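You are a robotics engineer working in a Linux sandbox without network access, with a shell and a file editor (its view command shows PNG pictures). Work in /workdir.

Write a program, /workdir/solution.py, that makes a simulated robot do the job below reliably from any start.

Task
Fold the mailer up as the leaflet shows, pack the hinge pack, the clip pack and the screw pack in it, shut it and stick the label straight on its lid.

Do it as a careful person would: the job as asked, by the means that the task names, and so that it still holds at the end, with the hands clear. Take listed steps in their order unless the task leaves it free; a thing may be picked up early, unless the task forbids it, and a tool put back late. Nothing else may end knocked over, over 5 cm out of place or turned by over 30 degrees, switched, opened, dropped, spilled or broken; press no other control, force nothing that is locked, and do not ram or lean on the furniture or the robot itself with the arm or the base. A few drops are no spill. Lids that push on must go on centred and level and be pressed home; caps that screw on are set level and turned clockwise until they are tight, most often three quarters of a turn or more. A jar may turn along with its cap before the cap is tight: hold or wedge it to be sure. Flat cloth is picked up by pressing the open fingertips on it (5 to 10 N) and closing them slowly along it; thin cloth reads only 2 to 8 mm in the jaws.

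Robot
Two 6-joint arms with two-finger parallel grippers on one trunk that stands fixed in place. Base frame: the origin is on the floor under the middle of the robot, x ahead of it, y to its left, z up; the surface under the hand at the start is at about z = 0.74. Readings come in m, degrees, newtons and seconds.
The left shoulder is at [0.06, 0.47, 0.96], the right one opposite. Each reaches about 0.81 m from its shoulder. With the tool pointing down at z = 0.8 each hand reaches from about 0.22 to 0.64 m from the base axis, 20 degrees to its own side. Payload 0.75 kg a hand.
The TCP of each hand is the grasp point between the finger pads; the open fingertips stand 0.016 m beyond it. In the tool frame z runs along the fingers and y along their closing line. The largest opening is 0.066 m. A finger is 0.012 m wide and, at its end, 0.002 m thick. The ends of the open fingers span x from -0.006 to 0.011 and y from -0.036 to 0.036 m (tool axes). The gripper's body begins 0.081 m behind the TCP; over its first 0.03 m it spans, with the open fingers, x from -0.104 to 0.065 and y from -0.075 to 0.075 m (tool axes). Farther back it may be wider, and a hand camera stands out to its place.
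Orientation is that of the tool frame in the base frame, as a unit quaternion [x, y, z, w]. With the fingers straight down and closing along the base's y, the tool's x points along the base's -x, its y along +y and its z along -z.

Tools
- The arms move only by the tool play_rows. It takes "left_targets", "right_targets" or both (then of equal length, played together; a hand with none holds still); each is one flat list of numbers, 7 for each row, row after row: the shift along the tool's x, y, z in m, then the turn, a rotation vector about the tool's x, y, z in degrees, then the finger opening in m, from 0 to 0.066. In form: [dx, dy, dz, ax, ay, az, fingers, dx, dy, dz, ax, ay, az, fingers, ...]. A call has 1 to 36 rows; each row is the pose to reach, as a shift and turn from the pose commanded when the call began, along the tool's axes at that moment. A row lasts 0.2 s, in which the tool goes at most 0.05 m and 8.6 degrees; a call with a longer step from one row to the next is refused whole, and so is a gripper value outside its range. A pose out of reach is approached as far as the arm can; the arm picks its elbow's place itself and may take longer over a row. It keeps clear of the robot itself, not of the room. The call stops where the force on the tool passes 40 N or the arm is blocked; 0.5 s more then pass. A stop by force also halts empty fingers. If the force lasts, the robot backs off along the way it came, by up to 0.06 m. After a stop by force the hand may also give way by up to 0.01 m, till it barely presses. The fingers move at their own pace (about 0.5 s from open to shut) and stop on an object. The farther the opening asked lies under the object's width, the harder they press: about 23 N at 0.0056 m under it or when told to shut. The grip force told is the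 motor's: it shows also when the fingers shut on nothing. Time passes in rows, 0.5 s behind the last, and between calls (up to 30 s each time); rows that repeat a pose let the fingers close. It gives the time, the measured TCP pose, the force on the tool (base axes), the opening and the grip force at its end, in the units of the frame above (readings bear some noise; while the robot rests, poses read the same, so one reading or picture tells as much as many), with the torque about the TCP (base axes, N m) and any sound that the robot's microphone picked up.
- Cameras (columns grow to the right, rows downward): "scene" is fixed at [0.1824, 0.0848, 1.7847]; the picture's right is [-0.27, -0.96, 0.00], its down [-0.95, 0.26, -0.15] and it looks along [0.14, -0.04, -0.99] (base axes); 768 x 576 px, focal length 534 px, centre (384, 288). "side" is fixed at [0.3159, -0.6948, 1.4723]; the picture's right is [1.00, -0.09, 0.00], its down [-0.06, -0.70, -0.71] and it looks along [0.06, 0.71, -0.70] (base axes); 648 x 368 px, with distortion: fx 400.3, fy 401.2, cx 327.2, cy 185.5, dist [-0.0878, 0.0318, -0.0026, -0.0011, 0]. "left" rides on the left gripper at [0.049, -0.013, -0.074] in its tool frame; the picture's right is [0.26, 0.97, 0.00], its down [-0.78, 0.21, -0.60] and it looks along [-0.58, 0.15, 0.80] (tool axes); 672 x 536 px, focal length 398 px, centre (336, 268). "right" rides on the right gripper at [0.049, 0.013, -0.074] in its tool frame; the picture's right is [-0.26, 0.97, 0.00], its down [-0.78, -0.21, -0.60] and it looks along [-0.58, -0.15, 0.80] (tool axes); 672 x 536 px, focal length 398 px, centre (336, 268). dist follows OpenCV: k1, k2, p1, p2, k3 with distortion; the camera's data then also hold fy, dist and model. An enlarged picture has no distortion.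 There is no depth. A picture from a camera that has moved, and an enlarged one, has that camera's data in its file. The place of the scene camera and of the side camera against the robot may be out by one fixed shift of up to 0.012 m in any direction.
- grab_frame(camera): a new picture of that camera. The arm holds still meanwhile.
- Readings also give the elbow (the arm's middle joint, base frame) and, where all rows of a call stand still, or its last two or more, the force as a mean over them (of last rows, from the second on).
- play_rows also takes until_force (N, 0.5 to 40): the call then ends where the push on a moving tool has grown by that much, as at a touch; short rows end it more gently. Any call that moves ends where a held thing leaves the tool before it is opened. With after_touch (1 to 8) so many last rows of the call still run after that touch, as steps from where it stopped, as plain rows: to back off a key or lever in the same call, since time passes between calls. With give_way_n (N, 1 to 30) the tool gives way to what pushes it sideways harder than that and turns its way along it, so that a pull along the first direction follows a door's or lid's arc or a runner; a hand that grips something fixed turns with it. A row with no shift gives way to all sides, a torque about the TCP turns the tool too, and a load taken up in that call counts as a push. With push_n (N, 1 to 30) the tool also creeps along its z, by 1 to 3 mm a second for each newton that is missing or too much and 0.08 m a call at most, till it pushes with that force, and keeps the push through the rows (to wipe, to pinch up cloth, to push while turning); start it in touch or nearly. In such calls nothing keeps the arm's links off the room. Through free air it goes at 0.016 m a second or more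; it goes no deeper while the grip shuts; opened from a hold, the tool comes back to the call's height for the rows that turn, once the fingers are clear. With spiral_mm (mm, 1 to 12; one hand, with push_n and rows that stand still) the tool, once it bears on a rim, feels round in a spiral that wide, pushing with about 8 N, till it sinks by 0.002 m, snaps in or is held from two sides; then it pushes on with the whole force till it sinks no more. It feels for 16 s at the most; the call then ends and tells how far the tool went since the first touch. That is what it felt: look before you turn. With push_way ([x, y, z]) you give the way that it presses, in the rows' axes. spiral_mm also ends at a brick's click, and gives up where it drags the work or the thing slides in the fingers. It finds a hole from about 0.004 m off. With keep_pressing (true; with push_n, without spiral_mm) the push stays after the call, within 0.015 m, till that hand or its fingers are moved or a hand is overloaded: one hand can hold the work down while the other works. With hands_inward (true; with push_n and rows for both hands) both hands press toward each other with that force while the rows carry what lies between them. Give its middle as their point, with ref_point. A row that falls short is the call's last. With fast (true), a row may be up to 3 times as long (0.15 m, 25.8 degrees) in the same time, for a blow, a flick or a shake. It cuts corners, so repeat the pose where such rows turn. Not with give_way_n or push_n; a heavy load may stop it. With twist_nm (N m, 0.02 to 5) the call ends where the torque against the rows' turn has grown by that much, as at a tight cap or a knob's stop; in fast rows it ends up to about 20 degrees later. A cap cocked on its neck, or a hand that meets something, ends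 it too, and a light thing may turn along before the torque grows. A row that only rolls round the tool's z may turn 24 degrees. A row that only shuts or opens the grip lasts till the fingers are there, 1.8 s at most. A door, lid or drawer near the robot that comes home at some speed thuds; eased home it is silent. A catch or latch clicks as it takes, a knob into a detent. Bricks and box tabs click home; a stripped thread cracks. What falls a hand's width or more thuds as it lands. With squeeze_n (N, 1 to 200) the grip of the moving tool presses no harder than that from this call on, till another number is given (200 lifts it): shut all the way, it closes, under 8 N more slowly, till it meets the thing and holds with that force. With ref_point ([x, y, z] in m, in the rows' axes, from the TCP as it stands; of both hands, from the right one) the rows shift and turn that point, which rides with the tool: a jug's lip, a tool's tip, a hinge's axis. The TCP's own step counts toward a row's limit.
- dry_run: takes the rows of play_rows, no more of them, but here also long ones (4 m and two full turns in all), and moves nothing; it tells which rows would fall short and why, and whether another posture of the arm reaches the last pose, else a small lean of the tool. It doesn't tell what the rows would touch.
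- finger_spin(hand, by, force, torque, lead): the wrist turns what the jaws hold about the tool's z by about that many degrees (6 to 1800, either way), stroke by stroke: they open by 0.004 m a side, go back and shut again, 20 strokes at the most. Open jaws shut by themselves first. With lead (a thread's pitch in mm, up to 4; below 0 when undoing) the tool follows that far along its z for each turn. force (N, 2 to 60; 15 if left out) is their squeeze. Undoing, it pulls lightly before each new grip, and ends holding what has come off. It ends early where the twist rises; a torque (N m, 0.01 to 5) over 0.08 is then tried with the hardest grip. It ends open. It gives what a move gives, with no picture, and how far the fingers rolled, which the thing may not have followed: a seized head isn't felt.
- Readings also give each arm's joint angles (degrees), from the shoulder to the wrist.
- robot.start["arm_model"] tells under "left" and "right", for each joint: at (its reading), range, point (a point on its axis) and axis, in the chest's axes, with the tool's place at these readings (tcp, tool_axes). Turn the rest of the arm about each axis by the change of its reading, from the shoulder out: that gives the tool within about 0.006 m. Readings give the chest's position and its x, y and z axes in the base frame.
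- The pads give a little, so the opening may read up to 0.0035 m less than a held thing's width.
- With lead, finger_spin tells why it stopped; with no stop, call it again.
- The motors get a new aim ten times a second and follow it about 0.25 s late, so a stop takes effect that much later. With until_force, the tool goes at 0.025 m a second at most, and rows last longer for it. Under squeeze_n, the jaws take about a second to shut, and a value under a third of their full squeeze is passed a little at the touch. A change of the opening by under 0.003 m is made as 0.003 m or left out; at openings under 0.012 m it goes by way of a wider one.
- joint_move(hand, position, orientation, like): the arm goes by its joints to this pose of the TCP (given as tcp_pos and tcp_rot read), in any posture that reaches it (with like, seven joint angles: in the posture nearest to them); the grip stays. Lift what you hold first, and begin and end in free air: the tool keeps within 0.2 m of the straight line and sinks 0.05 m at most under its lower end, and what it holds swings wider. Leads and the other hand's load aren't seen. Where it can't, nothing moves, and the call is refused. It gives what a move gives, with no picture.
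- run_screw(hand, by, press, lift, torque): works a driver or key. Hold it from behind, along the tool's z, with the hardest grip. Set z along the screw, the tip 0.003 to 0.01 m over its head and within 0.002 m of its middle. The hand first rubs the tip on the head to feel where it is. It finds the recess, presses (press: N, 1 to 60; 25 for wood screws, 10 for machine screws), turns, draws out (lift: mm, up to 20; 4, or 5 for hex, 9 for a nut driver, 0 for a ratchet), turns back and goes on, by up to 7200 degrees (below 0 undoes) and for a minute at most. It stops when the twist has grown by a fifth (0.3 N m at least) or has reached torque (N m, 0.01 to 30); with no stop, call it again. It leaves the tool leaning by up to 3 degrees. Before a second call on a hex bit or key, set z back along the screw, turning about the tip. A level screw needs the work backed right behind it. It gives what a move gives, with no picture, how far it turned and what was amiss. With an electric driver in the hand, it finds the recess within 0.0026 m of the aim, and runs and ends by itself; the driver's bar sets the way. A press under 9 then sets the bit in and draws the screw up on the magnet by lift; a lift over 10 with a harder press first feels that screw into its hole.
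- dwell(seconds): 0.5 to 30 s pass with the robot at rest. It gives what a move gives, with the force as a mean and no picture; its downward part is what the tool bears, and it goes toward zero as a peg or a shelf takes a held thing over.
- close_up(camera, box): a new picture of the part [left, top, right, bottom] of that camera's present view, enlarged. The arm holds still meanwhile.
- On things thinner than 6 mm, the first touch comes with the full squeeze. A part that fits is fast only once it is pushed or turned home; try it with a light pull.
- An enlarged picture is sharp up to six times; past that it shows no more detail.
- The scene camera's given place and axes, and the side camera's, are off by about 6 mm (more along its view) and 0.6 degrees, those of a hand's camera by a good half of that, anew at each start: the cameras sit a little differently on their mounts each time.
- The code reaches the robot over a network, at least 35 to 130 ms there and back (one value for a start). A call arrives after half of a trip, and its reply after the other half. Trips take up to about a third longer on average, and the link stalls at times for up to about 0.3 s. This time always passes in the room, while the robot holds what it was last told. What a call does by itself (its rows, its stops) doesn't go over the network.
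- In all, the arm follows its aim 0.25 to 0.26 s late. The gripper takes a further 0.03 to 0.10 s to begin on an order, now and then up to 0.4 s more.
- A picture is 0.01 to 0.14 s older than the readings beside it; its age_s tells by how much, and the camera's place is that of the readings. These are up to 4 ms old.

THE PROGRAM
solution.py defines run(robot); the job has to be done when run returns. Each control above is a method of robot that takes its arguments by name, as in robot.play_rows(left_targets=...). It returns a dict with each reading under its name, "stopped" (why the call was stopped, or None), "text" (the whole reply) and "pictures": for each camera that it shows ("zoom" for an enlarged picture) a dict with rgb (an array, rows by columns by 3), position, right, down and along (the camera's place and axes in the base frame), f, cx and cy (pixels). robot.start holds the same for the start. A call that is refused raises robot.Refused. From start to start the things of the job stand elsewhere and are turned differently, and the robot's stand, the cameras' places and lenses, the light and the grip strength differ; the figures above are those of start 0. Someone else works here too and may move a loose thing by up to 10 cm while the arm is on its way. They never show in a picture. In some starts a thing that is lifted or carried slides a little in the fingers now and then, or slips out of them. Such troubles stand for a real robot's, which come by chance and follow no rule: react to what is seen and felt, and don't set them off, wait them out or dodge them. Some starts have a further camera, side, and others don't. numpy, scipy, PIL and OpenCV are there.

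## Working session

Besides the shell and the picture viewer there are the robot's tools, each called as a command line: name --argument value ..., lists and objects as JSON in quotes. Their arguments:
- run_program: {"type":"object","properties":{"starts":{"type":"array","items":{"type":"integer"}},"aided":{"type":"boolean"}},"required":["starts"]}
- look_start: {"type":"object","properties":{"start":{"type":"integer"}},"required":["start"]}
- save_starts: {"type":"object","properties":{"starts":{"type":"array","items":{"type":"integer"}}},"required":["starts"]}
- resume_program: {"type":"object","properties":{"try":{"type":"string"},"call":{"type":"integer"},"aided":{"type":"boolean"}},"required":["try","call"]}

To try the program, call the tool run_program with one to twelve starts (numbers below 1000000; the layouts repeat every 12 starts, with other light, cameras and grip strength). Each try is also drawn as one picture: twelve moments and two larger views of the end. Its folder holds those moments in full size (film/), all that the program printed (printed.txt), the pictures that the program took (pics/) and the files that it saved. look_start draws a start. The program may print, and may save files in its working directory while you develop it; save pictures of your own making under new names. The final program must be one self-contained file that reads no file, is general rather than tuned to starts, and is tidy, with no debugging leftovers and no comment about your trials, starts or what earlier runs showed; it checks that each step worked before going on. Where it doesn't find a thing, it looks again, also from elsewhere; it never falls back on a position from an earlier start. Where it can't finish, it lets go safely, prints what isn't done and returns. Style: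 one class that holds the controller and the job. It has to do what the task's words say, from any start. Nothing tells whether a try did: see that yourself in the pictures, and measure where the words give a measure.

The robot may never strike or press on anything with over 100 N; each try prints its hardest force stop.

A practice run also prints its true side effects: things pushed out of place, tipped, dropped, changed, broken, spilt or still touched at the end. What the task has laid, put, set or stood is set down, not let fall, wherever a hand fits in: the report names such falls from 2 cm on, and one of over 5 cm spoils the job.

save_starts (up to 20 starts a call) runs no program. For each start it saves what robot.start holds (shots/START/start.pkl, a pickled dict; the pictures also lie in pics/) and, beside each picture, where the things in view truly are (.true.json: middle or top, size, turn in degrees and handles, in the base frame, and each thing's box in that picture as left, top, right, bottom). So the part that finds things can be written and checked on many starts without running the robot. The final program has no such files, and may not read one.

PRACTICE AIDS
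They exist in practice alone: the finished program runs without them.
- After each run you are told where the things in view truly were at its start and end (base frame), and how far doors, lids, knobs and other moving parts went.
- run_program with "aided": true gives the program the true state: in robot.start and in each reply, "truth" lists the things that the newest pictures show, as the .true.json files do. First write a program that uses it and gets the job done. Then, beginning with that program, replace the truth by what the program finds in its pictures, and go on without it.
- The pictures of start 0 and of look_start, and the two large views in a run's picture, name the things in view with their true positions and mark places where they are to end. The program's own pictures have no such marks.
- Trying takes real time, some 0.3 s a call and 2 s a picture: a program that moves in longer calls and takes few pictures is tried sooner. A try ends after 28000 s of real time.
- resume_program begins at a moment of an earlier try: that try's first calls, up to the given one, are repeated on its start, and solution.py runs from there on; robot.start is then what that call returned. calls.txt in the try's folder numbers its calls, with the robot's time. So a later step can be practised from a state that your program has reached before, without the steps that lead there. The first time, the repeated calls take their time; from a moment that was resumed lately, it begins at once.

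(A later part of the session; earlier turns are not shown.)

```bash
cd /workdir && sed -n 268,340p src/a_head.py; cat src/c_cal.py
```

```text
# Strokes that fold a side, in the plane across its creases. Each row: x and z of the finger that works; pitch
# and opening of the hand; the push along x and z. RAISE works with the lower finger and ROLL with the upper one.
RAISE = [(216, 45, 80, 66, 0, 0), (216, 7, 80, 66, 0, 0), (203, 8, 80, 66, -0.8, 0), (196, 19, 80, 66, -1.5, 0.3),
         (186, 30, 80, 66, -1.5, 0.3), (162, 59, 78, 66, -1.2, 0.1), (131, 81, 72, 50, -1.1, -0.1),
         (95, 88, 69, 40, -1, -0.5), (66, 81, 69, 36, -1, -1), (58, 66, 69, 36, -0.7, -1.6), (57, 52, 69, 36, -0.3, -1.7)]
ROLL = [(152, 100, 69, 46, 0, 0), (140, 67, 69, 46, 0, 0), (128, 67, 69, 46, -0.5, 0), (105, 72, 69, 46, -1.2, -0.3),
        (80, 69, 69, 46, -1.2, -0.8), (56, 65, 69, 46, -2.5, -1), (63, 57, 76, 37, -2.5, -2.5), (69, 51, 82, 30, -2.5, -4),
        (70, 44, 86, 29, -2, -4), (70, 30, 88, 29, -1.5, -4), (70, 12, 89, 29, -0.5, -4), (71, 12, 89, 28, 0, 0)]
PINCH = [(x, 12, 89, opening, 0, 0) for x, opening in ((78, 21), (83, 16), (87, 12), (89, 9), (89, 6))]
# The stroke that shuts the lid, with the far finger on the lid and the near one on the tuck flap. Each row: the
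# lid's angle; y of the far finger, as on the flat blank; pitch and opening of the hand; the push along y and z.
TIP_LID = [(-7, 198, 97, 66, 0, 0), (15, 198, 97, 66, -1.3, -0.4), (40, 198, 97, 66, -1, -1.2), (60, 198, 95, 66, -0.7, -2),
           (80, 198, 90, 66, -0.3, -3)]
STRADDLE = [(60, 198, 95, 66, -0.3, -0.6), (38, 200, 99, 66, 0, 0), (32, 184, 103, 66, 0, 0), (46, 176, 102, 66, -0.2, -0.3)]
PRESS_LID = [(74, 176, 66, 41, 0.3, -6), (79, 176, 80, 41, 0, -7), (82, 176, 82, 58, 0, -5), (90, 176, 82, 58, 0, -14)]


def blank_edges():
    """Points on the blank's plain edges, their outward normals, and which of them belong to slots."""
    points, normals, slot = [], [], []
    for k, polygon in enumerate([OUTLINE] + SLOTS):
        for a, b in zip(polygon, np.roll(polygon, -1, 0)):
            length, (x, y) = norm(b - a), abs(a + b) / 2
            if length < 8 or x > 214 or (97 < x < 146 and 53 < y < 58):
                continue
            t = (b - a) / length
            for u in np.linspace(2, length - 2, max(2, int(length / 4))):
                points.append([*(a + t * u), 3])
                normals.append([t[1], -t[0], 0])
                slot.append(k > 0)
    return A(points), A(normals), A(slot)


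EDGE, EDGE_OUT, EDGE_SLOT = blank_edges()


class View:
    """A picture with its pinhole camera: axes (right, down, along as columns) and place."""

    def __init__(self, picture):
        self.rgb, self.hand = picture["rgb"], None
        self.f, self.centre = picture["f"], A([picture["cx"], picture["cy"]])
        u, _, v = np.linalg.svd(np.c_[picture["right"], picture["down"], picture["along"]])
        self.axes, self.place = u @ v, 1000 * A(picture["position"], float)
        self.soft = cv2.GaussianBlur(self.rgb.astype(np.float32), (0, 0), 0.7)

    def pixel(self, points):
        q = (points - self.place) @ self.axes
        return self.centre + self.f * q[..., :2] / np.maximum(q[..., 2:], 1.0)

    def point(self, pixels, height):
        """Where the rays through these pixels meet a level plane."""
        ray = np.concatenate([(pixels - self.centre) / self.f, np.ones_like(pixels[..., :1])], -1) @ self.axes.T
        return self.place + ray * (height - self.place[2]) / ray[..., 2:]

    def holds(self, pixels, margin=4):
        return ((pixels > margin) & (pixels < A(self.rgb.shape[1::-1]) - margin)).all(-1)

    def edges(self, image, points, along, outward, reach, hidden=None, ridge=False):
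        """Seeks the sharpest fall of `image` across each edge point, or its ridge, within `reach` pixels.

        Gives the pixels found, the edge normals in the picture and the size of the fall."""
        at = self.pixel(points)
        t = self.pixel(points + along) - at
        n = np.c_[t[:, 1], -t[:, 0]] / (norm(t)[:, None] + 1e-9)
        n *= np.sign(((self.pixel(points + outward) - at) * n).sum(1))[:, None]
        steps = np.arange(-reach - 2, reach + 2.01, 0.5)
        where = (at[:, None] + n[:, None] * steps[:, None] - 0.5).transpose(2, 0, 1)[::-1]
        value = map_coordinates(image, where, order=1, mode="nearest")
        fall, steps = value[:, 2:-2] if ridge else value[:, :-4] - value[:, 4:], steps[2:-2]
        if hidden is not None:
            fall *= map_coordinates(hidden, where, order=0, mode="nearest")[:, 2:-2] == 0
        j = np.argmax(fall[:, 1:-1] * (1 - 0.3 * (steps[1:-1] / (reach + 1)) ** 2), 1) + 1
    # ------------------------------------------------------------------ cameras and calibration
    def scene_view(self, middle=None, width=None):
        """A picture of the scene camera; with a middle (base frame), enlarged to that width there."""
        if middle is None:
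            view = View(self.call("grab_frame", camera="scene")["pictures"]["scene"])
        else:
            size = A(self.scene.rgb.shape[1::-1])
            half = size / 2 * min(1, width * self.scene.f / norm(middle - self.scene.place) / size[0])
            at = np.clip(self.scene.pixel(middle), half, size - half)
            box = [int(v) for v in (*(at - half), *(at + half))]
            view = View(self.call("close_up", camera="scene", box=box)["pictures"]["zoom"])
        view.told = view.place, view.axes
        view.place, view.axes = view.place + self.scene_fix[:3], rotation(self.scene_fix[3:]) @ view.axes
        return view

    def hand_view(self, h):
        view = View(self.call("grab_frame", camera=h)["pictures"][h])
        place, tool = self.reading(h)
        view.hand, view.joints = h, self.joints(h)
        view.seat = (view.place - place) @ tool, tool.T @ view.axes
        return self.seat(view)

    def seat(self, view, own=False):
        """Puts a hand camera where it truly is, in the base frame or in that of its own fingertips."""
        place, tool = (np.zeros(3), np.eye(3)) if own else self.true_pose(view.hand, view.joints)
        mount = self.mount[view.hand]
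        view.place, view.axes = place + tool @ (view.seat[0] + mount[:3]), tool @ rotation(mount[3:]) @ view.seat[1]
        return view

    def plan_view(self, view, height, pitch=3.0):
        """The picture as a map of a level plane; gives it with the base coordinates of its pixels."""
        grid = np.stack([*np.meshgrid(np.arange(100, 800, pitch), np.arange(-600, 650, pitch), indexing="ij")], -1)
        at = view.pixel(np.dstack([grid, np.full(grid.shape[:2], height)])).astype(np.float32) - 0.5
        return cv2.remap(view.soft, at[..., 0], at[..., 1], cv2.INTER_LINEAR), grid

    @staticmethod
    def cardness(rgb):
        """From 0 to 1: how much a colour looks like brown card."""
        r, g, b = np.moveaxis(rgb, -1, 0)
        warmth, hue = (r - b) / (r + b + 10), (g - b) / (np.maximum(r - b, 0) + 3)
        return np.clip((warmth - 0.07) / 0.08, 0, 1) * (warmth < 0.62) * (hue > 0.25) * (hue < 1.0)

    def seek_blank(self):
        """Finds the flat blank anywhere on the table; gives its frame as (x, y, yaw)."""
        colours, grid = self.plan_view(self.scene_view(), self.table + 3, 4.0)
        card = cv2.copyMakeBorder(self.cardness(colours).astype(np.float32) - 0.5, *[72] * 4, cv2.BORDER_CONSTANT, value=-0.5)
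        best = (-1,)
        for yaw in range(0, 360, 3):
            shape = np.zeros((145, 145), np.uint8)
            corners = (OUTLINE @ turn("z", yaw)[:2, :2].T / 4 + 72)[:, ::-1]
            cv2.fillPoly(shape, [np.round(corners * 16).astype(np.int32)], 1, shift=4)
            pattern = 2.0 * shape - cv2.dilate(shape, np.ones((9, 9), np.uint8))
            _, score, _, (j, i) = cv2.minMaxLoc(cv2.matchTemplate(card, pattern.astype(np.float32), cv2.TM_CCORR))
            best = max(best, (2 * score / abs(pattern).sum(), *grid[i, j], yaw))
        if best[0] < 0.55:
            raise Trouble("the blank is not to be seen")
        return A(best[1:])

    def blank_marks(self, view, frame, table, reach, hidden=None):
        """Edge points of the flat blank as a picture shows them: which, at what pixel, normal and weight."""
        axes = turn("z", frame[2])
        points, outward = EDGE @ axes.T + [frame[0], frame[1], table], EDGE_OUT @ axes.T
        brown = view.soft[..., 0] - view.soft[..., 2]
        at, normal, fall = view.edges(brown, points, np.cross([0, 0, 1], outward), outward, reach, hidden)
        good = (fall > 0.25 * np.percentile(brown, 85)) & ((points - view.place) @ view.axes[:, 2] > 20)
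        good &= ~EDGE_SLOT | (reach <= 8)
        facing = ((view.place - points) * outward).sum(1) / norm(view.place - points) > 0.15
        return good, at[good], normal[good], np.where(facing, 0.3, 1.0)[good]

    @staticmethod
    def blank_misfit(view, frame, table, marks):
        good, at, normal, weight = marks
        points = EDGE[good] @ turn("z", frame[2]).T + [frame[0], frame[1], table]
        return weight * ((view.pixel(points) - at) * normal).sum(1)

    def find_blank(self):
        """Sets the mailer's frame from the scene camera's view of the flat blank; gives that view."""
        frame = self.seek_blank()
        view = self.scene_view(A([*frame[:2], self.table]) + turn("z", frame[2]) @ [0, 50, 0], 660)
        for reach in (16, 8, 4, 3):
            marks = self.blank_marks(view, frame, self.table, reach)
            frame = least_squares(lambda x: self.blank_misfit(view, x, self.table, marks), frame,
                                  loss="cauchy", f_scale=reach / 6).x
        self.origin, self.yaw = A([*frame[:2], self.table]), wrap(frame[2])
        return view

    @staticmethod
    def finger_points(opening, back):
        """Corners of both fingers so far behind their ends: [finger, inner or outer, -x or +x side]."""
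        half, thick, slope_in, slope_out, slope_low, slope_high = FINGER
        back = A(back, float)[:, None, None, None]
        x = A([-half, half]) + back * A([-slope_low, slope_high])
        y = A([-1, 1])[:, None, None] * (opening / 2 + A([[0], [thick]]) + back * A([[slope_in], [slope_out]]))
        return np.stack(np.broadcast_arrays(x, y, -back), -1)

    def finger_edges(self, opening):
        """Points, directions and outward ways of the fingers' outline as their own camera sees it."""
        c = self.finger_points(opening, np.r_[0, np.linspace(3, 28, 12)])
        points, along, outward = [], [], []
        for k in (0, 1):
            for line, out in ((c[1:, k, 1, 1], c[1:, k, 1, 1] - c[1:, k, 0, 0]),
                              (c[1:, k, 0, 0], c[1:, k, 0, 0] - c[1:, k, 1, 1]),
                              (np.linspace(*c[0, k, 0], 12)[2:-2], A([[0, 1 - 2 * k, 1.0]] * 8))):
                points += [line]
                along += [np.gradient(line, axis=0)]
                outward += [0.1 * out]
        return map(np.vstack, (points, along, outward))

    def finger_mask(self, view, margin):
        """The part of a hand camera's picture that its open fingers hide."""
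        mask = np.zeros(view.rgb.shape[:2], np.uint8)
        self.seat(view, own=True)
        corners = self.finger_points(66, [0, 55])
        for k in (0, 1):
            hull = cv2.convexHull(view.pixel(corners[:, k].reshape(-1, 3)).clip(-9999, 9999).astype(np.int32))
            cv2.fillConvexPoly(mask, hull, 1)
        self.seat(view)
        return cv2.dilate(mask, np.ones((2 * margin + 1,) * 2, np.uint8))

    def finger_marks(self, views, reach):
        view = self.seat(views[0], own=True)
        dark = -np.mean([v.soft[..., 0] for v in views], 0)
        at, normal, fall = view.edges(dark, *self.finger_edges(66), reach)
        return at, normal * (fall > 8)[:, None]

    def finger_misfit(self, view, marks):
        points = next(self.finger_edges(66))
        return ((self.seat(view, own=True).pixel(points) - marks[0]) * marks[1]).sum(1)

    def survey(self):
        """Pictures of the blank by both hand cameras."""
        views = []
        for h in HANDS:
            for pose in SURVEY:
                place, tool = posed(h, pose[3:], *pose[:3])
                self.fly(**{h: (self.local([*HOME, TABLE] + turn("z", -90) @ place), turn("z", -90 - self.yaw) @ tool, 66)})
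                self.call("dwell", seconds=0.5)
                views.append(self.hand_view(h))
            self.park(h)
        return views

    def fit_mount(self, views):
        """Fits a hand camera's place to the outline of its fingers; gives their edge marks."""
        h = views[0].hand

        def misfit(mount):
            self.mount[h] = mount
            return np.r_[self.finger_misfit(views[0], marks), mount / ARM_SPREAD[15:]]

        for reach in (30, 15, 6, 3):
            marks = self.finger_marks(views, reach)
            self.mount[h] = least_squares(misfit, self.mount[h], loss="cauchy", f_scale=max(1, reach / 6)).x
        return self.finger_marks(views, 3)

    def calibrate(self, views):
        """Fits the errors of the arms, the camera mounts and the blank's frame to the hand cameras' pictures."""
        own = {h: [v for v in views if v.hand == h] for h in HANDS}
        fingers = {h: self.fit_mount(own[h]) for h in HANDS}
        hidden = {h: self.finger_mask(own[h][0], 7) for h in HANDS}
        spread = np.r_[12, 12, 1, 1.5, ARM_SPREAD, ARM_SPREAD]
        prior = np.r_[self.origin[:2], self.yaw, TABLE, np.zeros(42)]
        x = np.concatenate([prior[:4]] + [part[h] for h in HANDS for part in (self.zero, self.shift, self.wrist, self.mount)])

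        def adopt(x):
            for h, errors in zip(HANDS, x[4:].reshape(2, -1)):
                self.zero[h], self.shift[h], self.wrist[h], self.mount[h] = np.split(errors, [6, 9, 15])

        def misfits(x):
            adopt(x)
            return ([3 * self.finger_misfit(own[h][0], fingers[h]) for h in HANDS]
                    + [self.blank_misfit(self.seat(v), x[:3], x[3], m) for v, m in zip(views, marks)])

        for reach in (60, 40, 24, 14, 8, 5, 4):
            adopt(x)
            marks = [self.blank_marks(self.seat(v), x[:3], x[3], reach, hidden[v.hand]) for v in views]
            scale, leeway = max(reach / 5, 1), spread * (1 if reach < 20 else np.r_[[1] * 4, [*[1] * 6, *[0.2] * 9, *[1] * 6] * 2])
            for _ in range(4):
                error = np.concatenate(misfits(x))
                slope = A([(np.concatenate(misfits(x + 0.01 * e)) - error) / 0.01 for e in np.eye(len(x))]).T
                weight = 1 / (1 + (error / scale) ** 2) / (4 * scale) ** 2
                x = x - np.linalg.solve(slope.T * weight @ slope + np.diag(leeway ** -2.0),
                                        slope.T @ (weight * error) + (x - prior) / leeway ** 2)
        self.fit_error = [abs(e) for e in misfits(x)[2:]]
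        self.table, self.origin, self.yaw = x[3], x[[0, 1, 3]], wrap(x[2])
        return all(sum((e < 2).sum() for e, v in zip(self.fit_error, views) if v.hand == h) > 400 for h in HANDS)

    def fix_scene(self, view):
        """Shifts and turns the scene camera so that it sees the blank where the hands do."""
        frame, (place, axes), x = [*self.origin[:2], self.yaw], view.told, self.scene_fix

        def misfit(x):
            view.place, view.axes = place + x[:3], rotation(x[3:]) @ axes
            return np.r_[self.blank_misfit(view, frame, self.table, marks), 4 * x / [8, 8, 9, 0.5, 0.5, 0.5]]

        for reach in (45, 20, 8, 4, 3):
            marks = self.blank_marks(view, frame, self.table, reach)
            x = least_squares(misfit, x, loss="soft_l1", f_scale=max(1, reach / 6)).x
            misfit(x)
        self.scene_fix = x
```

```bash
cd /workdir && cat src/c_see.py src/d_place.py
```

```text
    # ------------------------------------------------------------------ seeing the folded mailer
    def placed(self, state):
        """Axes, shift and flat outline of each panel in the base frame."""
        frame, origin = turn("z", state["yaw"]), A([state["x"], state["y"], self.table])
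        return {key: (frame @ axes, origin + frame @ shift, shape) for key, (axes, shift, shape) in panels(state).items()}

    def sketch(self, view, state):
        """The mailer as a view from above would show it: 1 on its faces and 2 on cut edges that face up."""
        image, parts = np.zeros(view.rgb.shape[:2], np.uint8), []
        for key, (axes, shift, shape) in self.placed(state).items():
            face = shape @ axes[:, :2].T + shift
            cuts = CUTS[key] @ axes.T + shift
            along = cuts[:, 1] - cuts[:, 0]
            upward = np.cross(along, axes[:, 2]) / norm(along)[:, None]
            upward *= np.sign(((cuts[:, 0] - face.mean(0)) * upward).sum(1))[:, None]
            parts.append((face[:, 2].max(), [face, face + 3 * axes[:, 2]], cuts[upward[:, 2] > 0.6]))
        for _, faces, cuts in sorted(parts, key=lambda part: part[0]):
            for face in np.round(16 * view.pixel(A(faces)) - 8).astype(np.int32):
                cv2.fillPoly(image, [face], 1, shift=4)
            cv2.polylines(image, np.round(16 * view.pixel(cuts) - 8).astype(np.int32), False, 2, 2, shift=4)
        return image

    def hidden(self, view):
        """The part of a view that the arms hide."""
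        if view.hand:
            return self.finger_mask(view, 7)
        mask = np.zeros(view.rgb.shape[:2], np.uint8)
        for h in HANDS:
            q = self.joints(h)
            (place, tool), links = self.true_pose(h, q), chain(h, q + self.zero[h])[1][1:4]
            wider = np.outer([1, 1, 1, 0, 0, 0, 0], [0, self.opening(h) / 2, 0]) + 5
            parts = [place + A(list(product(*zip(low - more, high + more)))) @ tool.T for (low, high), more in zip(HAND_BOXES, wider)]
            parts += [(ends[:, None] + 110 * (CUBE - UP / 2)).reshape(-1, 3) for ends in (links[:2], links[1:])]
            for part in parts:
                cv2.fillConvexPoly(mask, cv2.convexHull(view.pixel(part).clip(-9999, 9999).astype(np.int32)), 1)
        return mask

    def evidence(self, view):
        """Per pixel, what speaks for a face of the card, what for the dashes of a cut edge, and what is hidden."""
        red, blue, hidden = view.soft[..., 0], view.soft[..., 2], self.hidden(view)
        ground = view.point(np.moveaxis(np.indices(red.shape)[::-1], 0, -1).astype(float), self.table)
        warmth = (red - blue) / (red + blue + 10)
        rough = (self.cardness(view.soft) > 0.5) & (abs(ground[..., :2] - [400, 0]) < [250, 480]).all(-1)
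        if rough.mean() < 0.003:
            raise Trouble("the mailer is not to be seen")
        card, table = np.median(warmth[rough]), np.median(warmth[~rough])
        face = np.clip(((warmth - table) / (card - table) - 0.68) / 0.3, -0.5, 0.5) * rough - 0.5 * ~rough
        grey = view.soft.mean(2)
        dashes = np.sqrt(cv2.cornerMinEigenVal(grey, 5).clip(0)) / (cv2.blur(grey, (7, 7)) + 25)
        return face * (hidden == 0), cv2.GaussianBlur(dashes, (0, 0), 1.2) * rough / 0.012, hidden

    def refine(self, view, evidence, state, expected, spread):
        """Draws the mailer's outline and cut edges onto those in the view; also gives the share of its outline found."""
        (_, dashes, hidden), keys = evidence, list(state)

        def rim(values, offset=0):
            axes, shift, _ = zip(*self.placed(dict(zip(keys, values))).values())
            axes, shift = A(axes)[RIM_PANEL], A(shift)[RIM_PANEL]
            return (axes @ (RIM + offset * UP)[..., None])[..., 0] + shift, (axes @ RIM_ALONG[..., None])[..., 0], axes[..., 2]

        def misfit(values):
            error = ((view.pixel(rim(values, offset)[0]) - at) * normal).sum(1)[good]
            return np.r_[np.arcsinh(error / leeway) / 2, (values - [expected[k] for k in keys]) / [spread[k] for k in keys]]

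        values = A([state[key] for key in keys])
        for reach in (9, 5, 3):
            image, (points, along, thick) = self.sketch(view, dict(zip(keys, values))), rim(values)
            across = unit(np.cross(along, points - view.place))
            drawn = [map_coordinates(image, view.pixel(points + k * across).T[::-1] - 0.5, order=0) for k in (-2.8, 0, 2.8)]
            shown = map_coordinates(hidden, view.pixel(points).T[::-1] - 0.5, order=0) == 0
            outward = across * np.where(drawn[2] == 0, 1, -1)[:, None]
            cut, outline = drawn[1] == 2, (drawn[0] == 0) != (drawn[2] == 0)
            offset = (~cut * 1.5 * np.sign((thick * outward).sum(1)))[:, None]
            edge = view.edges(view.soft[..., 0] - view.soft[..., 2], rim(values, offset)[0], along, outward, reach)
            ridge = view.edges(dashes, points, along, outward, reach, ridge=True)
            at, normal, leeway = np.where(cut[:, None], ridge[0], edge[0]), edge[1], reach / 4
            good = np.where(cut, ridge[2] > 1.5, outline & (edge[2] > 8)) & shown
            values = least_squares(misfit, values, max_nfev=5).x
        return dict(zip(keys, values)), (edge[2] > 8)[outline & shown].sum() / ((outline & shown).sum() + 1)

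    def fit(self, view, doubtful=()):
        """Fits the mailer's frame and creases to a view and tells how well; the doubtful creases may be at any angle."""
        evidence = face, dashes, hidden = self.evidence(view)
        cut = (np.maximum(face, 0) + np.minimum(dashes, 2.5) - 0.8) * (hidden == 0)
        area, creases = (norm(self.origin - view.place) / view.f) ** 2, self.folds
        state = expected = {"x": self.origin[0], "y": self.origin[1], "yaw": self.yaw, **creases}
        spread = {**dict.fromkeys(creases, 1.5), "front": 6, "back": 6, "x": 30, "y": 30, "yaw": 30}
        choices = {key: [side_folds(key[1], angles) for angles in SIDE_STATES] if key[0] == "outer"
                   else LID_STATES if key == "lid"
                   else [{key: a} for a in np.arange(-30 if key[0] in EARS else 0, 120, 2.0)] for key in doubtful}
        spread.update({key: 30 for choice in choices.values() for key in choice[0]})

        def score(state):
            image = self.sketch(view, state)
            strain = sum(4 * abs(state[key] - angle) / spread[key] for key, angle in creases.items())
            return area * (face[image == 1].sum() + cut[image == 2].sum()) - strain

        for step in (8, 4, 4, 2):
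            for key in (key for key in state if spread[key] > 2):
                changes = [{key: state[key] + way * step / (1 + (key == "yaw"))} for way in (0, -1, 1)]
                state = max(({**state, **change} for change in changes + choices.get(key, []) * (step > 2)), key=score)
        expected = {key: state[key] if spread[key] > 6 else value for key, value in expected.items()}
        state, share = self.refine(view, evidence, state, expected, spread)
        self.origin, self.yaw = A([state.pop("x"), state.pop("y"), self.table]), state.pop("yaw")
        self.folds = {key: state[key] if spread[key] > 2 else angle for key, angle in creases.items()}
        return share

    def seek_mailer(self, about):
        """Finds the mailer, as far as it is folded, anywhere on the table and within a quarter turn of that yaw."""
        view = self.scene_view()
        face = self.evidence(view)[0]
        card = cv2.morphologyEx((face > 0).astype(np.uint8), cv2.MORPH_CLOSE, np.ones((5, 5), np.uint8))
        _, _, sizes, middles = cv2.connectedComponentsWithStats(card)
        seen, found = view.point(middles[1 + sizes[1:, 4].argmax()], self.table + 30), []
        for yaw in np.arange(-90, 90, 5.0) + about:
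            state = {"x": seen[0], "y": seen[1], "yaw": yaw, **self.folds}
            drawn = view.point(np.argwhere(self.sketch(view, state)).mean(0)[::-1], self.table + 30)
            state["x"], state["y"] = (2 * seen - drawn)[:2]
            gain = face[self.sketch(view, state) > 0].sum() * (1 - abs(yaw - about) / 1200)
            found.append((gain, state["x"], state["y"], wrap(yaw)))
        _, x, y, self.yaw = max(found)
        self.origin = A([x, y, self.table])

    def look(self, *doubtful):
        """Takes the hands away and measures the mailer anew; seeks it if it is not where it was."""
        self.park(*HANDS)
        folds, yaw, results = self.folds, self.yaw, []
        for about, more in ((None, ()), (yaw, ()), (yaw, ("front", "back")), (yaw + 180, ())):
            self.folds = folds
            if about is not None:
                self.seek_mailer(about)
            view = self.scene_view(self.world([0, 40, 30]), 600)
            results.append((self.fit(view, (*doubtful, *more)), self.origin, self.yaw, self.folds))
            if results[-1][0] > 0.75:
                break
        share, self.origin, self.yaw, self.folds = max(results, key=lambda result: result[0])
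        if share < 0.6:
            raise Trouble("the mailer is not as it should be")

    def check_place(self):
        """Makes sure, past the hands, that the mailer still lies where it was."""
        known = origin, yaw, _ = self.origin, self.yaw, self.folds
        share = self.fit(self.scene_view(self.world([0, 40, 30]), 600))
        moved = share < 0.5 or norm(self.origin - origin) > 7 or abs(self.yaw - yaw) > 4
        self.origin, self.yaw, self.folds = known
        if moved:
            raise Trouble("the mailer has been moved")

    def view_room(self):
        """Notes the post bin and the label feeder as things to keep clear of."""
        view, inside = self.scene_view(), True
        for height in (35, 90):
            colours, grid = self.plan_view(view, self.table + height, 14)
            red, green, blue = np.moveaxis(colours, -1, 0)
            inside = inside & (green - blue > 0.55 * (green + 15)) & (red > 0.95 * green) & (grid[..., 0] > 520)
        rim = grid[cv2.morphologyEx(inside.astype(np.uint8), cv2.MORPH_OPEN, np.ones((2, 2), np.uint8)) > 0]
        x, y, _, yaw = self.seek_label(view)[:4]
        feeder = A(list(product(range(-60, 61, 15), range(-20, 101, 15), [FEEDER_HEIGHT]))) @ turn("z", yaw).T
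        self.room = np.vstack([ROOM, feeder + [x, y, self.table]]
                              + [np.c_[rim, np.full(len(rim), self.table + height)] for height in (35, 90)])


    # ------------------------------------------------------------------ placing the blank
    def press(self, force, inward=0, height=30, **poses):
        """Comes down on (place, tool axes[, opening]) and keeps pressing there."""
        self.fly(**{h: (p[0] + height * UP, p[1], p[2] if len(p) > 2 else 0) for h, p in poses.items()})
        self.play({h: self.path(h, [(p[0] + [0, 0, 8],)], 13) for h, p in poses.items()})
        self.settle(*poses)
        self.play({h: self.path(h, [(p[0],), (None, None, None, inward - force * UP)]) for h, p in poses.items()})
        for _ in range(3):
            sunk = {h: self.lag(h)[2] for h in poses if self.lag(h)[2] < -2.5}
            if not sunk:
                return
            if any(self.pose(h)[0][2] < poses[h][0][2] - 12 for h in sunk):
                break
            self.play({h: self.path(h, [(self.aim(h)[0] + [0, 0, depth],)]) for h, depth in sunk.items()})
        raise Trouble("a hand finds nothing to press on")

    def release(self, *hands, up=30):
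        """Takes the push off, parts the fingers, which may have caught the card, and lifts the hands."""
        self.play({h: self.path(h, [(None, None, None, 0 * UP), (None, None, max(10, self.grip[h])), (None,),
                                    (self.aim(h)[0] + up * UP,)], 15) for h in hands})

    def fingertip_for(self, h, track):
        """The steepest tool axes with which a hand can follow these places over the table, or None."""
        if self.world(track)[:, 0].min() < 270:
            return None
        tools = (pointing(55 * SIDE[h] - self.yaw, pitch, 30 * SIDE[h]) for pitch in (85, 72, 60))
        return next((tool for tool in tools if all(self.easy(h, place, tool) for place in track)), None)

    def plan_drag(self):
        """Tracks and tool axes for two fingertips that drag the flat blank a stretch towards its home."""
        middle, rest = A([0, 62, 0.0]), wrap(-90 - self.yaw)
        spots = A([(x, y, 3) for x in range(-200, 201, 20) for y in range(-90, 241, 20)
                   if cv2.pointPolygonTest(OUTLINE.astype(np.float32), (x, y), True) > 16])
        for most, farthest in ((65, 150), (45, 150), (30, 100), (15, 80), (0, 50)):
            angle = np.clip(rest, -most, most)
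            goal = [*HOME, 0] + turn("z", -90) @ middle - [55 * min(1, abs(rest - angle) / 20), 0, -self.table]
            shift = self.local(goal) - middle
            shift *= min(1, farthest / (norm(shift) + 1e-6))
            tracks = np.stack([middle + u * shift + (spots - middle) @ turn("z", u * angle).T for u in np.linspace(0, 1, 5)], 1)
            options = [[(track, tool) for track in tracks for tool in [self.fingertip_for(h, track)] if tool is not None]
                       for h in HANDS]
            pairs = sorted(product(*options), key=lambda pair: (
                abs(norm(pair[0][0][0] - pair[1][0][0]) - 240) + 0.5 * norm(pair[0][0][0] + pair[1][0][0] - 2 * middle)
                + 400 * (pair[0][1][2, 2] + pair[1][1][2, 2])))
            for (left, left_tool), (right, right_tool) in pairs:
                if (self.world(left) - self.world(right))[:, 1].min() > 110 and all(
                        clearance(a + HAND @ left_tool.T, b, right_tool) > 32 for a, b in zip(left, right)):
                    return {"left": (left, left_tool), "right": (right, right_tool)}
        raise Trouble("the blank is out of reach")

    def drag(self, tracks, force=12):
        """Presses fingertips on the card and slides it along their tracks."""
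        self.press(force, **{h: (track[0], tool) for h, (track, tool) in tracks.items()})
        count = int(max(norm(np.diff(track, axis=0)).max() for track, _ in tracks.values()) / 10) + 1
        plans = {}
        for h, (track, _) in tracks.items():
            track = track - track[0] + self.aim(h)[0]
            places = np.vstack([np.linspace(a, b, count + 1)[1:] for a, b in zip(track, track[1:])])
            ways = np.repeat(np.diff(track, axis=0), count, 0)
            pushes = 0.3 * force * ways / (norm(ways)[:, None] + 2) - [0, 0, force]
            plans[h] = self.path(h, [(place, None, None, push) for place, push in zip(places, pushes)])
        self.play(plans)
        self.release(*tracks)

    def end_spot(self, h):
        """Where, and with what tool axes, shut fingers can press on their own end of the mailer.

        On a rolled wall the fingers stand side by side: one under the other would dig into its top."""
        if self.folds["inner", SIDE[h]] > 80:
            return posed(h, (93, -14, 61), 180, 28)
        place, tool = posed(h, (80 if self.folds["outer", SIDE[h]] < 30 else 50, -14, 3), 180, 78, -90)
        return place, turn("x", 6) @ tool

    def hold_end(self, h):
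        """Holds the mailer down at the hand's own end: by its floor, astride the wall there, unless it is packed."""
        if self.folds["inner", SIDE[h]] <= 80:
            self.press(18, **{h: self.end_spot(h)})
        elif any(map(self.in_mailer, self.packs)):
            self.press(16, inward=[-1.3 * SIDE[h], 0, 0], **{h: (*self.end_spot(h), 36)})
        else:
            place, tool = posed(h, (103, -14, 3), 180, 90, -90)
            self.press(20, height=75, **{h: (place, turn("x", 6) @ tool, 60)})

    def bring(self, goal):
        """Slides the mailer till it lies square at that place; it takes two hands to turn it or once it is packed."""
        for _ in range(4):
            shift, angle = self.local([*goal, self.table]), wrap(-90 - self.yaw)
            if norm(shift) < 14 and abs(angle) < 5:
                return
            if abs(angle) > 4 or any(map(self.in_mailer, self.packs)):
                spots, angle = {h: self.end_spot(h) for h in HANDS}, np.clip(angle, -25, 25)
            else:
                h = "left" if self.origin[1] + goal[1] > 30 else "right"
                spots, angle = {h: posed(h, (15, -12, 3), 150, 84, -120)}, 0
            self.drag({h: (A([u * shift + turn("z", u * angle) @ place for u in (0, 0.5, 1)]),
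                           turn("z", angle) @ tool) for h, (place, tool) in spots.items()})
            carried = {name: self.local(self.packs[name][0]) for name in self.packs if self.in_mailer(name)}
            self.origin, self.yaw = self.world(shift), self.yaw + angle
            self.packs.update({name: (self.world(foot), self.packs[name][1] + angle, self.packs[name][2]) for name, foot in carried.items()})
            self.look()

    def at_home(self):
        return norm(self.origin[:2] - HOME) < 9 and abs(wrap(self.yaw + 90)) < 3

    def get_ready(self):
        """Calibrates hands and cameras on the flat blank and brings it before the robot, lid away."""
        self.park(*HANDS)
        self.find_blank()
        for _ in range(5):
            before, at_home = self.world(OUTLINE @ np.eye(2, 3)), self.at_home()
            views = self.survey()
            view = self.find_blank()
            if norm(self.world(OUTLINE @ np.eye(2, 3)) - before).max() > 3:
                continue
            good = self.calibrate(views)
            self.fix_scene(view)
            if good and at_home:
                return
            for _ in range(10):
                if self.at_home():
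                    break
                self.drag(self.plan_drag())
                self.park(*HANDS)
                self.find_blank()
        raise Trouble("the blank could not be placed and measured")
```

```bash
cd /workdir && cat src/e_fold.py src/i_job.py src/dev.py dev/full.py
```

```text
    # ------------------------------------------------------------------ ways of folding
    def give(self, h, way):
        """How many mm the fingertips yield to each newton along that way."""
        axes, points, tip, _ = chain(h, self.goal[h])
        levers = np.cross(axes, tip - points) @ turn("z", self.yaw) @ way
        return (levers ** 2 / STIFFNESS).sum() / 1000

    def swing(self, h, stops, within=1.5, most=5):
        """Follows stops along a flap's arc, then pushes on along it till the fingertips are at the last one."""
        self.go(h, *stops, step=10)
        way, push, more = unit(stops[-1][0] - stops[-2][0]), self.push[h], 0
        for _ in range(5):
            short = -self.lag(h) @ way
            if abs(short) < within or more >= most:
                break
            more = min(most, more + 0.8 * short / self.give(h, way))
            print('  more', round(short, 1), round(more, 1))
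            self.go(h, (None, None, None, push + more * way), (None,))

    def stroke(self, h, panel, keys, angle, push=1):
        """The stop of a stroke at that angle of the panel's crease."""
        keys = A(keys, float)
        x, y, z, azimuth, pitch, roll, opening, force = (np.interp(angle, keys[:, 0], column) for column in keys.T[1:])
        point, tool = posed(h, (x, y, z), azimuth, pitch, roll)
        axes, shift, _ = panels({**self.folds, panel: angle})[panel]
        across = tool[:, 1] * np.sign(tool[2, 1])
        return axes @ point + shift + opening / 2 * across, tool, opening, push * force * axes[:, 2]

    def fold(self, h, panel, keys, start, end, step=5):
        """Takes a panel from its rest to that angle, holds it while the crease sets and lets it spring back."""
        self.swing(h, [self.stroke(h, panel, keys, a, np.clip((a - start) / 30, 0, 1))
                       for a in np.linspace(start, end, 2 + int((end - start) / step))])
        self.call("dwell", seconds=9)
        self.show('held', h); self.ang()
        rest = SET * end
        self.go(h, *[self.stroke(h, panel, keys, a, max(0, a - rest) / (end - rest))
                     for a in np.arange(end, rest - 15, -8)], step=15)
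        self.folds[panel] = rest
        if panel in ("front", "back") and end > 140:        # the flat ears were bent back on the side walls
            self.folds.update({(panel + " ear", side): -20.0 for side in (-1, 1)})

    def push_over(self, h, panel, keys, end, lead, step=5):
        """Folds a panel with shut fingers that come up behind it from `lead` away."""
        start = self.folds[panel] - 4
        place, tool, _, push = self.stroke(h, panel, keys, start)
        place = place - lead * unit(push)
        self.fly(**{h: (place - 70 * tool[:, 2], tool, 0)})
        self.go(h, (place,), step=20)
        self.settle(h, within=2.5)
        self.fold(h, panel, keys, start, end, step)
        self.back_off(h, 70)

    def crank(self, h, edge, tool, radius, angle, force, lift, aside=0):
        """Lifts a flat flap by its edge: the lower pad is pushed against it and takes it along on its arc."""
        across = tool[:, 1] * np.sign(tool[2, 1])
        edge, inward = edge + 33 * across, unit(across * [1, 1, 0])
        self.fly(**{h: (edge - 9 * inward + 30 * UP, tool, 66)})
        for force in force * A([1, 1.1, 1.2]):
            self.go(h, (edge - 9 * inward + 6 * UP,), step=13)
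            self.settle(h, within=1.2)
            self.go(h, (edge - 8 * inward,), (None, None, None, -4 * UP), step=3)
            foot = edge + self.lag(h)[2] * UP
            self.go(h, *[(foot - 8 * (1 - u) * inward, None, None, 3 * u * inward - 1.5 * UP) for u in (0.25, 0.5, 0.75, 1)])
            self.go(h, (None, None, None, 3 * inward - 5 * UP), (None,))
            self.go(h, (None, None, None, force * (inward + aside) - 4 * UP), (None, None, None, force * (inward + aside)))
            met, top, stops = self.lag(h) @ inward, np.radians(angle), []
            if met > 9:
                raise Trouble("the finger missed a flap's edge")
            for a in np.r_[1.5 / radius, np.linspace(3 / radius, top, int(radius * top / 2.5))]:
                radial, along = np.cos(a) * inward - np.sin(a) * UP, np.cos(a) * UP + np.sin(a) * inward
                stops.append((foot + (max(met, 0) + radius) * inward - radius * radial, None, None,
                              force * min(1, 1.75 - 1.5 * a) * (radial + aside) + lift * min(4 * a, 1) * along))
            self.go(h, *stops)
            slipped = self.lag(h) @ radial > 8
            print('crank', force, (foot - edge)[2].round(1), round(met, 1), self.lag(h), slipped)
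            self.go(h, (None, None, None, 0 * UP), (self.aim(h)[0] * UP + (edge - 9 * inward) * [1, 1, 0],), step=15)
            if not slipped:
                return
        raise Trouble("a flap keeps slipping off the finger")

    def back_off(self, h, length=60):
        """Draws a hand back along its fingers."""
        place, tool = self.aim(h)
        self.go(h, (None, None, None, 0 * UP), (place - length * tool[:, 2],))

    # ------------------------------------------------------------------ the walls
    def lift_back(self, attempt):
        """Gets a finger under the left wing and turns lid and back wall up like a page."""
        self.press(22, right=(A([70, 180, 3.0]), pointing(170, 60)))
        self.crank("left", *posed("left", (132.7, 180, 0), 180, 82, 90), 45, 32, 4.5 + attempt, 1.3)
        self.release("right")
        self.press(22, right=(A([25, -22, 6.0]), pointing(90, 55), 66))
        place, tool = self.stroke("left", "back", PAGE, 0)[:2]
        self.go("left", (place + [-30, 0, -2], tool), step=15)
        self.settle("left")
        self.go("left", (place + [-26, 0, -8.5],), (place + [-3, 0, -8.5], None, None, [0.6, 0, 0]), step=4)
        self.fold("left", "back", PAGE, 0, 88)
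        self.folds["wing", -1] = 13
        self.back_off("left")
        self.release("right")

    def crease_back(self, attempt):
        """Pushes the raised lid over from behind, so that the back wall is left standing."""
        self.press(22, right=(A([202, -10, 6.0]), pointing(180, 84, 180), 66))
        if self.folds["back"] < 66:
            self.push_over("left", "back", BACK, 128, 7)
        self.push_over("left", "back", BACK_LOW, 151 + 3 * attempt, 8)
        self.release("right")

    def raise_front(self, attempt):
        """Lifts the front wall by its edge if it lies flat, and pushes it over so that it is left standing."""
        self.press(22, right=(A([71, 22, 3.0]), pointing(174, 45, 93)))
        if self.folds["front"] < 15:
            self.crank("left", *posed("left", (-57, -109, 0), 90, 79, 90), 55, 45, 6.5, 2.4, A([0.1, 0, 0]))
            self.folds["front"] = 22
            self.ang('cranked')
        start = max(24, self.folds["front"] - 7)
        place, tool = self.stroke("left", "front", FRONT, start)[:2]
        self.fly(left=(place + [0, -13, 45], tool, 66))
        self.go("left", (place + [0, -13, 0],), step=15)
        self.settle("left")
        self.go("left", (place,), step=5)
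        self.fold("left", "front", FRONT, start, 152 + 3 * attempt)
        self.go("left", (self.aim("left")[0] + [0, -5, 50],))
        self.release("right", up=15)

    def ears_in(self, h):
        return all(self.folds[name, SIDE[h]] > 72 for name in EARS) and min(self.folds["front"], self.folds["back"]) > 84

    def fold_ears(self, h, attempt):
        """Pushes the ears of one end in, low down where their walls give least, and sets the walls upright again."""
        for name in EARS:
            ear = name, SIDE[h]
            if self.folds[ear] <= 72:
                self.push_over(h, ear, EARS[name], 149 + 4 * attempt, 10 if self.folds[ear] > 10 else 24, 8)
        for wall in NUDGE:
            if not self.locked or self.folds[wall] <= 84:
                self.nudge(h, wall)

    def nudge(self, h, wall):
        """Pushes a wall upright again; folding an ear leans it outward."""
        stops = [self.stroke(h, wall, NUDGE[wall], angle, 0.5) for angle in range(62, 101, 4)]
        place, tool = stops[0][:2]
        self.fly(**{h: (place - 60 * tool[:, 2], tool, 0)})
        self.go(h, *stops, (None,), (None,), step=15)
        self.show('nudged', h); self.ang()
        self.go(h, *[(*stop[:3], 0 * UP) for stop in stops[-3::-2]], step=15)
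        self.back_off(h)

    def side_stops(self, h, keys, finger):
        """The stops of a stroke across a side's creases; finger is 1 for the lower one and -1 for the upper."""
        stops = []
        for x, z, pitch, opening, push_x, push_z in keys:
            place, tool = posed(h, (x, -17, z), 180, pitch, -90)
            tool = turn("x", 5) @ tool
            stops.append((place + finger * opening / 2 * tool[:, 1] * np.sign(-SIDE[h] * tool[0, 1]), tool, opening,
                          A([SIDE[h] * push_x, 0, push_z])))
        return stops

    def raise_side(self, h, attempt):
        """Lifts a side by its edge and pushes it over the ears, so that its creases are set."""
        stops = self.side_stops(h, RAISE, 1)
        if self.folds["top", SIDE[h]] < 15:
            self.crank(h, *posed(h, (212.7, -8, 0), 180, 82, -90), 59, 45, 4 + attempt, 1.1)
        else:
            self.fly(**{h: (stops[0][0] + 60 * UP, *stops[0][1:3])})
        self.ang('cranked')
        self.go(h, *stops[:2], step=15)
        self.settle(h, within=1.5)
        self.go(h, *stops[2:], step=8)
        self.call("dwell", seconds=5)
        self.ang('raised')
        self.go(h, *[(*stop[:3], 0 * UP) for stop in stops[:-4:-1]], (stops[-5][0] + 35 * UP,), step=15)
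        self.folds.update(side_folds(SIDE[h], (66, 59, 6)))

    def roll_side(self, h):
        """Turns the inner wall over and down, and pinches it to the outer wall till its tabs are over the slots."""
        stops = self.side_stops(h, ROLL, -1)
        self.fly(**{h: stops[0][:3]})
        self.go(h, *stops[1:8], step=7)
        self.ang()
        self.go(h, *stops[8:], step=4)
        self.ang()
        for stop in self.side_stops(h, PINCH, -1):
            self.go(h, stop, (None,), squeeze_n=20)
        self.ang()
        self.go(h, (None, None, 0), (None,), squeeze_n=5)
        self.go(h, (None, None, 0, -16 * UP), (None,), (None,))
        self.ang()
        self.go(h, (None, None, 30, 0 * UP), (None,), (self.aim(h)[0] + 70 * UP,))
        self.folds.update({(name, SIDE[h]): 90.0 for name in ("front ear", "back ear", "outer", "top", "inner")})

    def lock_side(self, h):
        """Presses on a rolled wall so that its tabs click into the floor."""
        place, tool = posed(h, (93, -14, 60), 180, 80, -90)
        self.go(h, (place + 12 * UP, turn("x", 5) @ tool, 0), step=15)
        self.settle(h)
        self.go(h, (place,), (place - 2 * UP, None, None, -16 * UP), (None,), step=4)
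        self.ang()
        self.release(h, up=60)

    def close_side(self, h, attempt):
        """Rolls a raised side over the ears and locks it; each of its two tabs clicks as it takes."""
        if attempt == 0:
            self.clicks = 0
        self.roll_side(h)
        self.lock_side(h)
        print('clicks', self.clicks)
        if self.clicks >= 2:
            self.locked.add(SIDE[h])

    # ------------------------------------------------------------------ the job
    def achieve(self, what, where, step, done, *doubtful, holder=None, tries=3):
        """Does a step, with the mailer at that place and held down, till a look at it shows that it has worked."""
        self.todo = what
        for attempt in range(tries):
            print('=====', what, attempt, self.n, self.now['t']); self.check(f'{what}{attempt}'.replace(' ', '_'))
            try:
                self.bring(where)
                if holder:
                    self.hold_end(holder)
                step(attempt)
                if holder:
                    self.release(holder, up=max(40, 85 - self.aim(holder)[0][2]))
            except Trouble as trouble:
                print(f"Trouble with {what}: {trouble}")
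                self.let_go()
            self.look(*doubtful)
            if done():
                return
        raise Trouble(f"{tries} tries did not do it")

    def fold_end(self, h, where):
        """Folds the ears of one end in and rolls its side wall over them."""
        side = SIDE[h]
        self.achieve(f"the {h} ears", where, lambda attempt: self.fold_ears(h, attempt), lambda: self.ears_in(h),
                     *[(name, side) for name in EARS], "front", "back", holder=OTHER[h])
        self.achieve(f"the {h} side wall", where, lambda attempt: self.raise_side(h, attempt),
                     lambda: self.folds["outer", side] > 42, ("outer", side), holder=OTHER[h])
        self.achieve(f"the {h} inner wall", where, lambda attempt: self.close_side(h, attempt),
                     lambda: side in self.locked, ("outer", side), holder=OTHER[h])
        self.folds.update(side_folds(side, SIDE_STATES[-1]))

    def fold_tray(self):
        self.achieve("raising the lid", HOME, self.lift_back, lambda: self.folds["back"] > 25, "back")
        self.achieve("the front wall", LEFT_WORK, self.raise_front, lambda: self.folds["front"] > 84, "front")
        self.achieve("the back wall", LEFT_WORK, self.crease_back, lambda: self.folds["back"] > 83, "back")
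        self.fold_end("left", LEFT_WORK)
        self.fold_end("right", RIGHT_WORK)

    def pack(self, name):
        def done():
            self.locate(name)
            return self.stowed(name)

        self.locate(name)
        self.achieve(f"the {name}", RIGHT_WORK, lambda _: self.stow("left", name), done, tries=6)

    def shut(self):
        self.achieve("the tuck flap", RIGHT_WORK, lambda attempt: self.crease_tuck("left", 116 + 5 * attempt),
                     lambda: self.folds["tuck"] > 52, "tuck", holder="right")
        for h in HANDS:
            self.achieve(f"the {h} wing", RIGHT_WORK, lambda attempt: self.crease_wing(h, 170 + 2 * attempt),
                         lambda: self.folds["wing", SIDE[h]] > 78, ("wing", SIDE[h]))
        self.achieve("shutting the lid", RIGHT_WORK, lambda attempt: self.shut_lid("left", attempt),
                     self.lid_is_shut, "lid", holder="right")

    def work(self):
        self.todo = "finding the blank"
        self.get_ready()
        self.view_room()
        self.make_room()
        self.fold_tray()
        for name in PACKS:
            self.pack(name)
        self.shut()
        self.achieve("the label", RIGHT_WORK, lambda _: self.stick_label(), self.labelled)
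        self.achieve("pressing the label down", RIGHT_WORK, lambda _: self.dab_label("left"), self.lid_is_shut)
        self.park(*HANDS)

import pickle, os, time, traceback
np.set_printoptions(precision=2, suppress=True, linewidth=200)
def print(*a):
    with open('log.txt', 'a') as f: f.write(' '.join(map(str, a)) + '\n')
def _enc(o):
    if isinstance(o,View): return {'__view__':{k:v for k,v in vars(o).items() if k!='soft'}}
    if isinstance(o,dict): return {k:_enc(v) for k,v in o.items()}
    if isinstance(o,(list,tuple)): return type(o)(_enc(v) for v in o)
    return o
def _dec(o):
    if isinstance(o,dict):
        if '__view__' in o:
            v=View.__new__(View); v.hand=None; v.__dict__.update(o['__view__']); v.soft=cv2.GaussianBlur(v.rgb.astype(np.float32),(0,0),0.7); return v
        return {k:_dec(v) for k,v in o.items()}
    if isinstance(o,(list,tuple)): return type(o)(_dec(v) for v in o)
    return o
def dump(o,p): pickle.dump(_enc(o),open(p,'wb'))
def undump(p): return _dec(pickle.load(open(p,'rb')))
AB={'left':'L','right':'R','front':'f','back':'b','outer':'o','inner':'i','wall':'w','top':'t','ear':'e'}
class Dev(Job):
    def __init__(s, robot, load=None):
        s.T={}; s.n=0; s.k=0; s.t0=time.time()
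        if load:
            s.folds={}; s.room=ROOM; s.clicks=0; s.locked=set(); s.packs={}; s.bent={h:1 for h in HANDS}; s.__dict__.update(undump(load)); s.folds={**dict.fromkeys(list(PANELS)[1:],0.),**s.folds}; s.robot=robot; s.k=0; s.trace=0; s.t0=time.time()
        else:
            super().__init__(robot); s.cams=dict(robot.start['pictures'])
            for t in robot.start.get('truth') or []: s.T[t['name']]=dict(t,t=0)
    def call(s,name,**a):
        r=super().call(name,**a); s.n+=1
        for t in r.get('truth') or []: s.T[t['name']]=dict(t,t=s.now['t'])
        if r.get('stopped'): print('STOP',s.n,r['stopped'])
        for l in r.get('text','').split('\n'):
            if name not in ('grab_frame','close_up') and l.strip() and not l.startswith(('t:','left_','right_','left joints','right joints','chest','truth','stops so far','stopped in')): print('TEXT',s.n,s.now['t'],l[:200])
        return r
    def play(s,plans,*a,**k):
        for h,p in plans.items():
            Q=A([r[0] for r in p])
            if abs(Q[:,4]).min()<18 and not k.get('fast'): print('near singular',s.n,h,Q[abs(Q[:,4]).argmin()].round())
        try: super().play(plans,*a,**k)
        finally:
            if getattr(s,'trace',0) and not k.get('fast'):
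                print(f"   {s.n} t={s.now['t']:.1f} "+' | '.join(f"{h[0]} p={s.pose(h)[0].round(1)} e={s.lag(h).round(1)} F={s.push[h].round(1)} op={s.opening(h):.0f}" for h in HANDS if h in plans or norm(s.push[h])>0))
    def check(s,name):
        d={k:v for k,v in s.__dict__.items() if k!='robot'}; dump(d,f'ck_{name}.pkl'); print(f'== checkpoint {name} call {s.n} t={s.now["t"]}')
    def show(s,tag,*hs):
        for h in hs:
            p,R=s.pose(h); a,Ra=s.aim(h)
            print(f"{tag} t={s.now['t']} {h[0]} p={np.round(p,1)} err={np.round(p-a,1)} rot={np.round(rotvec(R@Ra.T),1)} op={s.opening(h):.1f}")
    def snap(s,name,cams=('scene',),at=(0,30,30),size=420):
        s.k+=1
        for c in cams:
            if c in HANDS: p=s.call('grab_frame',camera=c)['pictures'][c]
            else:
                C=View(s.cams[c]); P=s.world(at); u,v=C.pixel(P); hh,ww=C.rgb.shape[:2]
                w=min(size*C.f/norm(P-C.place)/2,ww/2,hh/2*4/3); h=w*.75; u=np.clip(u,w,ww-w); v=np.clip(v,h,hh-h)
                p=s.call('close_up',camera=c,box=[int(u-w),int(v-h),int(u+w),int(v+h)])['pictures']['zoom']
            cv2.imwrite(f's{s.k:02d}_{name}_{c}.png'.replace(' ','_'),p['rgb'][:,:,::-1])
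        s.state(name)
    def state(s,tag=''):
        o=[]
        for n,t in sorted(s.T.items()):
            if 'now' in t and t['t']>=s.now['t']-.01 and abs(t['now'])>.5: o.append(''.join(AB.get(w,w) for w in n.split()[1:])+f"={t['now']:.0f}")
        m=s.T.get('mailer')
        if m: print('  ##',tag,'box',np.round(s.local(A(m['centre'])*1000)),round(wrap(m['yaw']-s.yaw)),'tilt',m['tilt'],'' if m['t']>=s.now['t']-.01 else '(old)',' '.join(o))
def run(robot):
    try: main(robot)
    except Exception: print("\n".join(l[:160] for l in traceback.format_exc().split("\n") if "^^" not in l))
def lower(place,tool,g):
    y=tool[:,1]*np.sign(tool[2,1]); return A(place,float)+y*(g/2+2)
def _ang(s,tag=''):
    if not s.T: return
    s.call('grab_frame',camera='scene'); s.state(tag)
Dev.ang=_ang
def _angle(s,name):
    s.call('grab_frame',camera='scene'); t=s.T.get('mailer '+name)
    return round(t['now'],1) if t and t['t']>=s.now['t']-.01 else None
Dev.angle=_angle
NAMES={'front':'front wall','back':'back wall','lid':'lid','tuck':'tuck flap'}
for m_,n_ in ((-1,'left'),(1,'right')):
    for k_,t_ in (('front ear','front ear'),('back ear','back ear'),('wing','lid wing'),('outer','outer wall'),('top','wall top'),('inner','inner wall')): NAMES[k_,m_]=n_+' '+t_
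def _true(s): return {k:s.T['mailer '+n]['now'] for k,n in NAMES.items() if 'mailer '+n in s.T and s.T['mailer '+n]['t']>=s.now['t']-.01}
Dev.true=_true
def _keep(s,name,view,doubt=()):
    s.k+=1; cv2.imwrite(f's{s.k:02d}_{name}.png',view.rgb[:,:,::-1])
    dump(dict(hid=s.hidden(view),doubt=doubt,view=view,T=s.T,true=s.true(),origin=s.origin,yaw=s.yaw,folds=dict(s.folds),table=s.table),f'g{s.k:02d}_{name}.pkl')
Dev.keep=_keep
def load(robot,name='cal',run='024'):
    import glob
    F=[(abs(undump(f)['now']['t']-robot.start['t']),f) for f in glob.glob(f'/workdir/runs/{run}_start*/ck_{name}.pkl')]
    print('load',min(F)); return Dev(robot,load=min(F)[1])
def _fit(j,v,doubt=()):
    before=j.origin,j.yaw,dict(j.folds); j.lastview=None
    q=Job.fit(j,v,doubt); j.lastq=q
    if j.T:
        after=j.origin,j.yaw,j.folds; j.origin,j.yaw,j.folds=before
        j.call("grab_frame",camera="scene"); j.keep('_'.join(map(nm,doubt))[:30] or 'look',v,doubt); j.origin,j.yaw,j.folds=after; j.state('look')
    else:
        j.k+=1; cv2.imwrite(f's{j.k:02d}_look.png',v.rgb[:,:,::-1])
        dump(dict(hid=j.hidden(v),doubt=doubt,view=v,T={},true={},origin=before[0],yaw=before[1],folds=before[2],table=j.table),f'g{j.k:02d}_look.pkl')
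    T=j.true()
    print('     fit',round(q,3),j.origin[:2].round(1),round(j.yaw,1),' '.join(f"{nm(k)}={a:.0f}"+(f"({T[k]:.0f})" if k in T else '') for k,a in j.folds.items() if k in doubt or k in ('front','back') or (k[0] in ('top','inner') and ('outer',k[1]) in doubt)))
    return q
Dev.fit=_fit
def nm(k): return k if isinstance(k,str) else k[0].replace(' ear','E')+'LR'[k[1]>0]
def main(robot):
    j=Dev(robot)
    try: j.work(); print('ALL DONE')
    except Trouble as t:
        print('NOT DONE',j.todo,t); j.let_go()
    j.snap('end',size=400); j.check('end')
```

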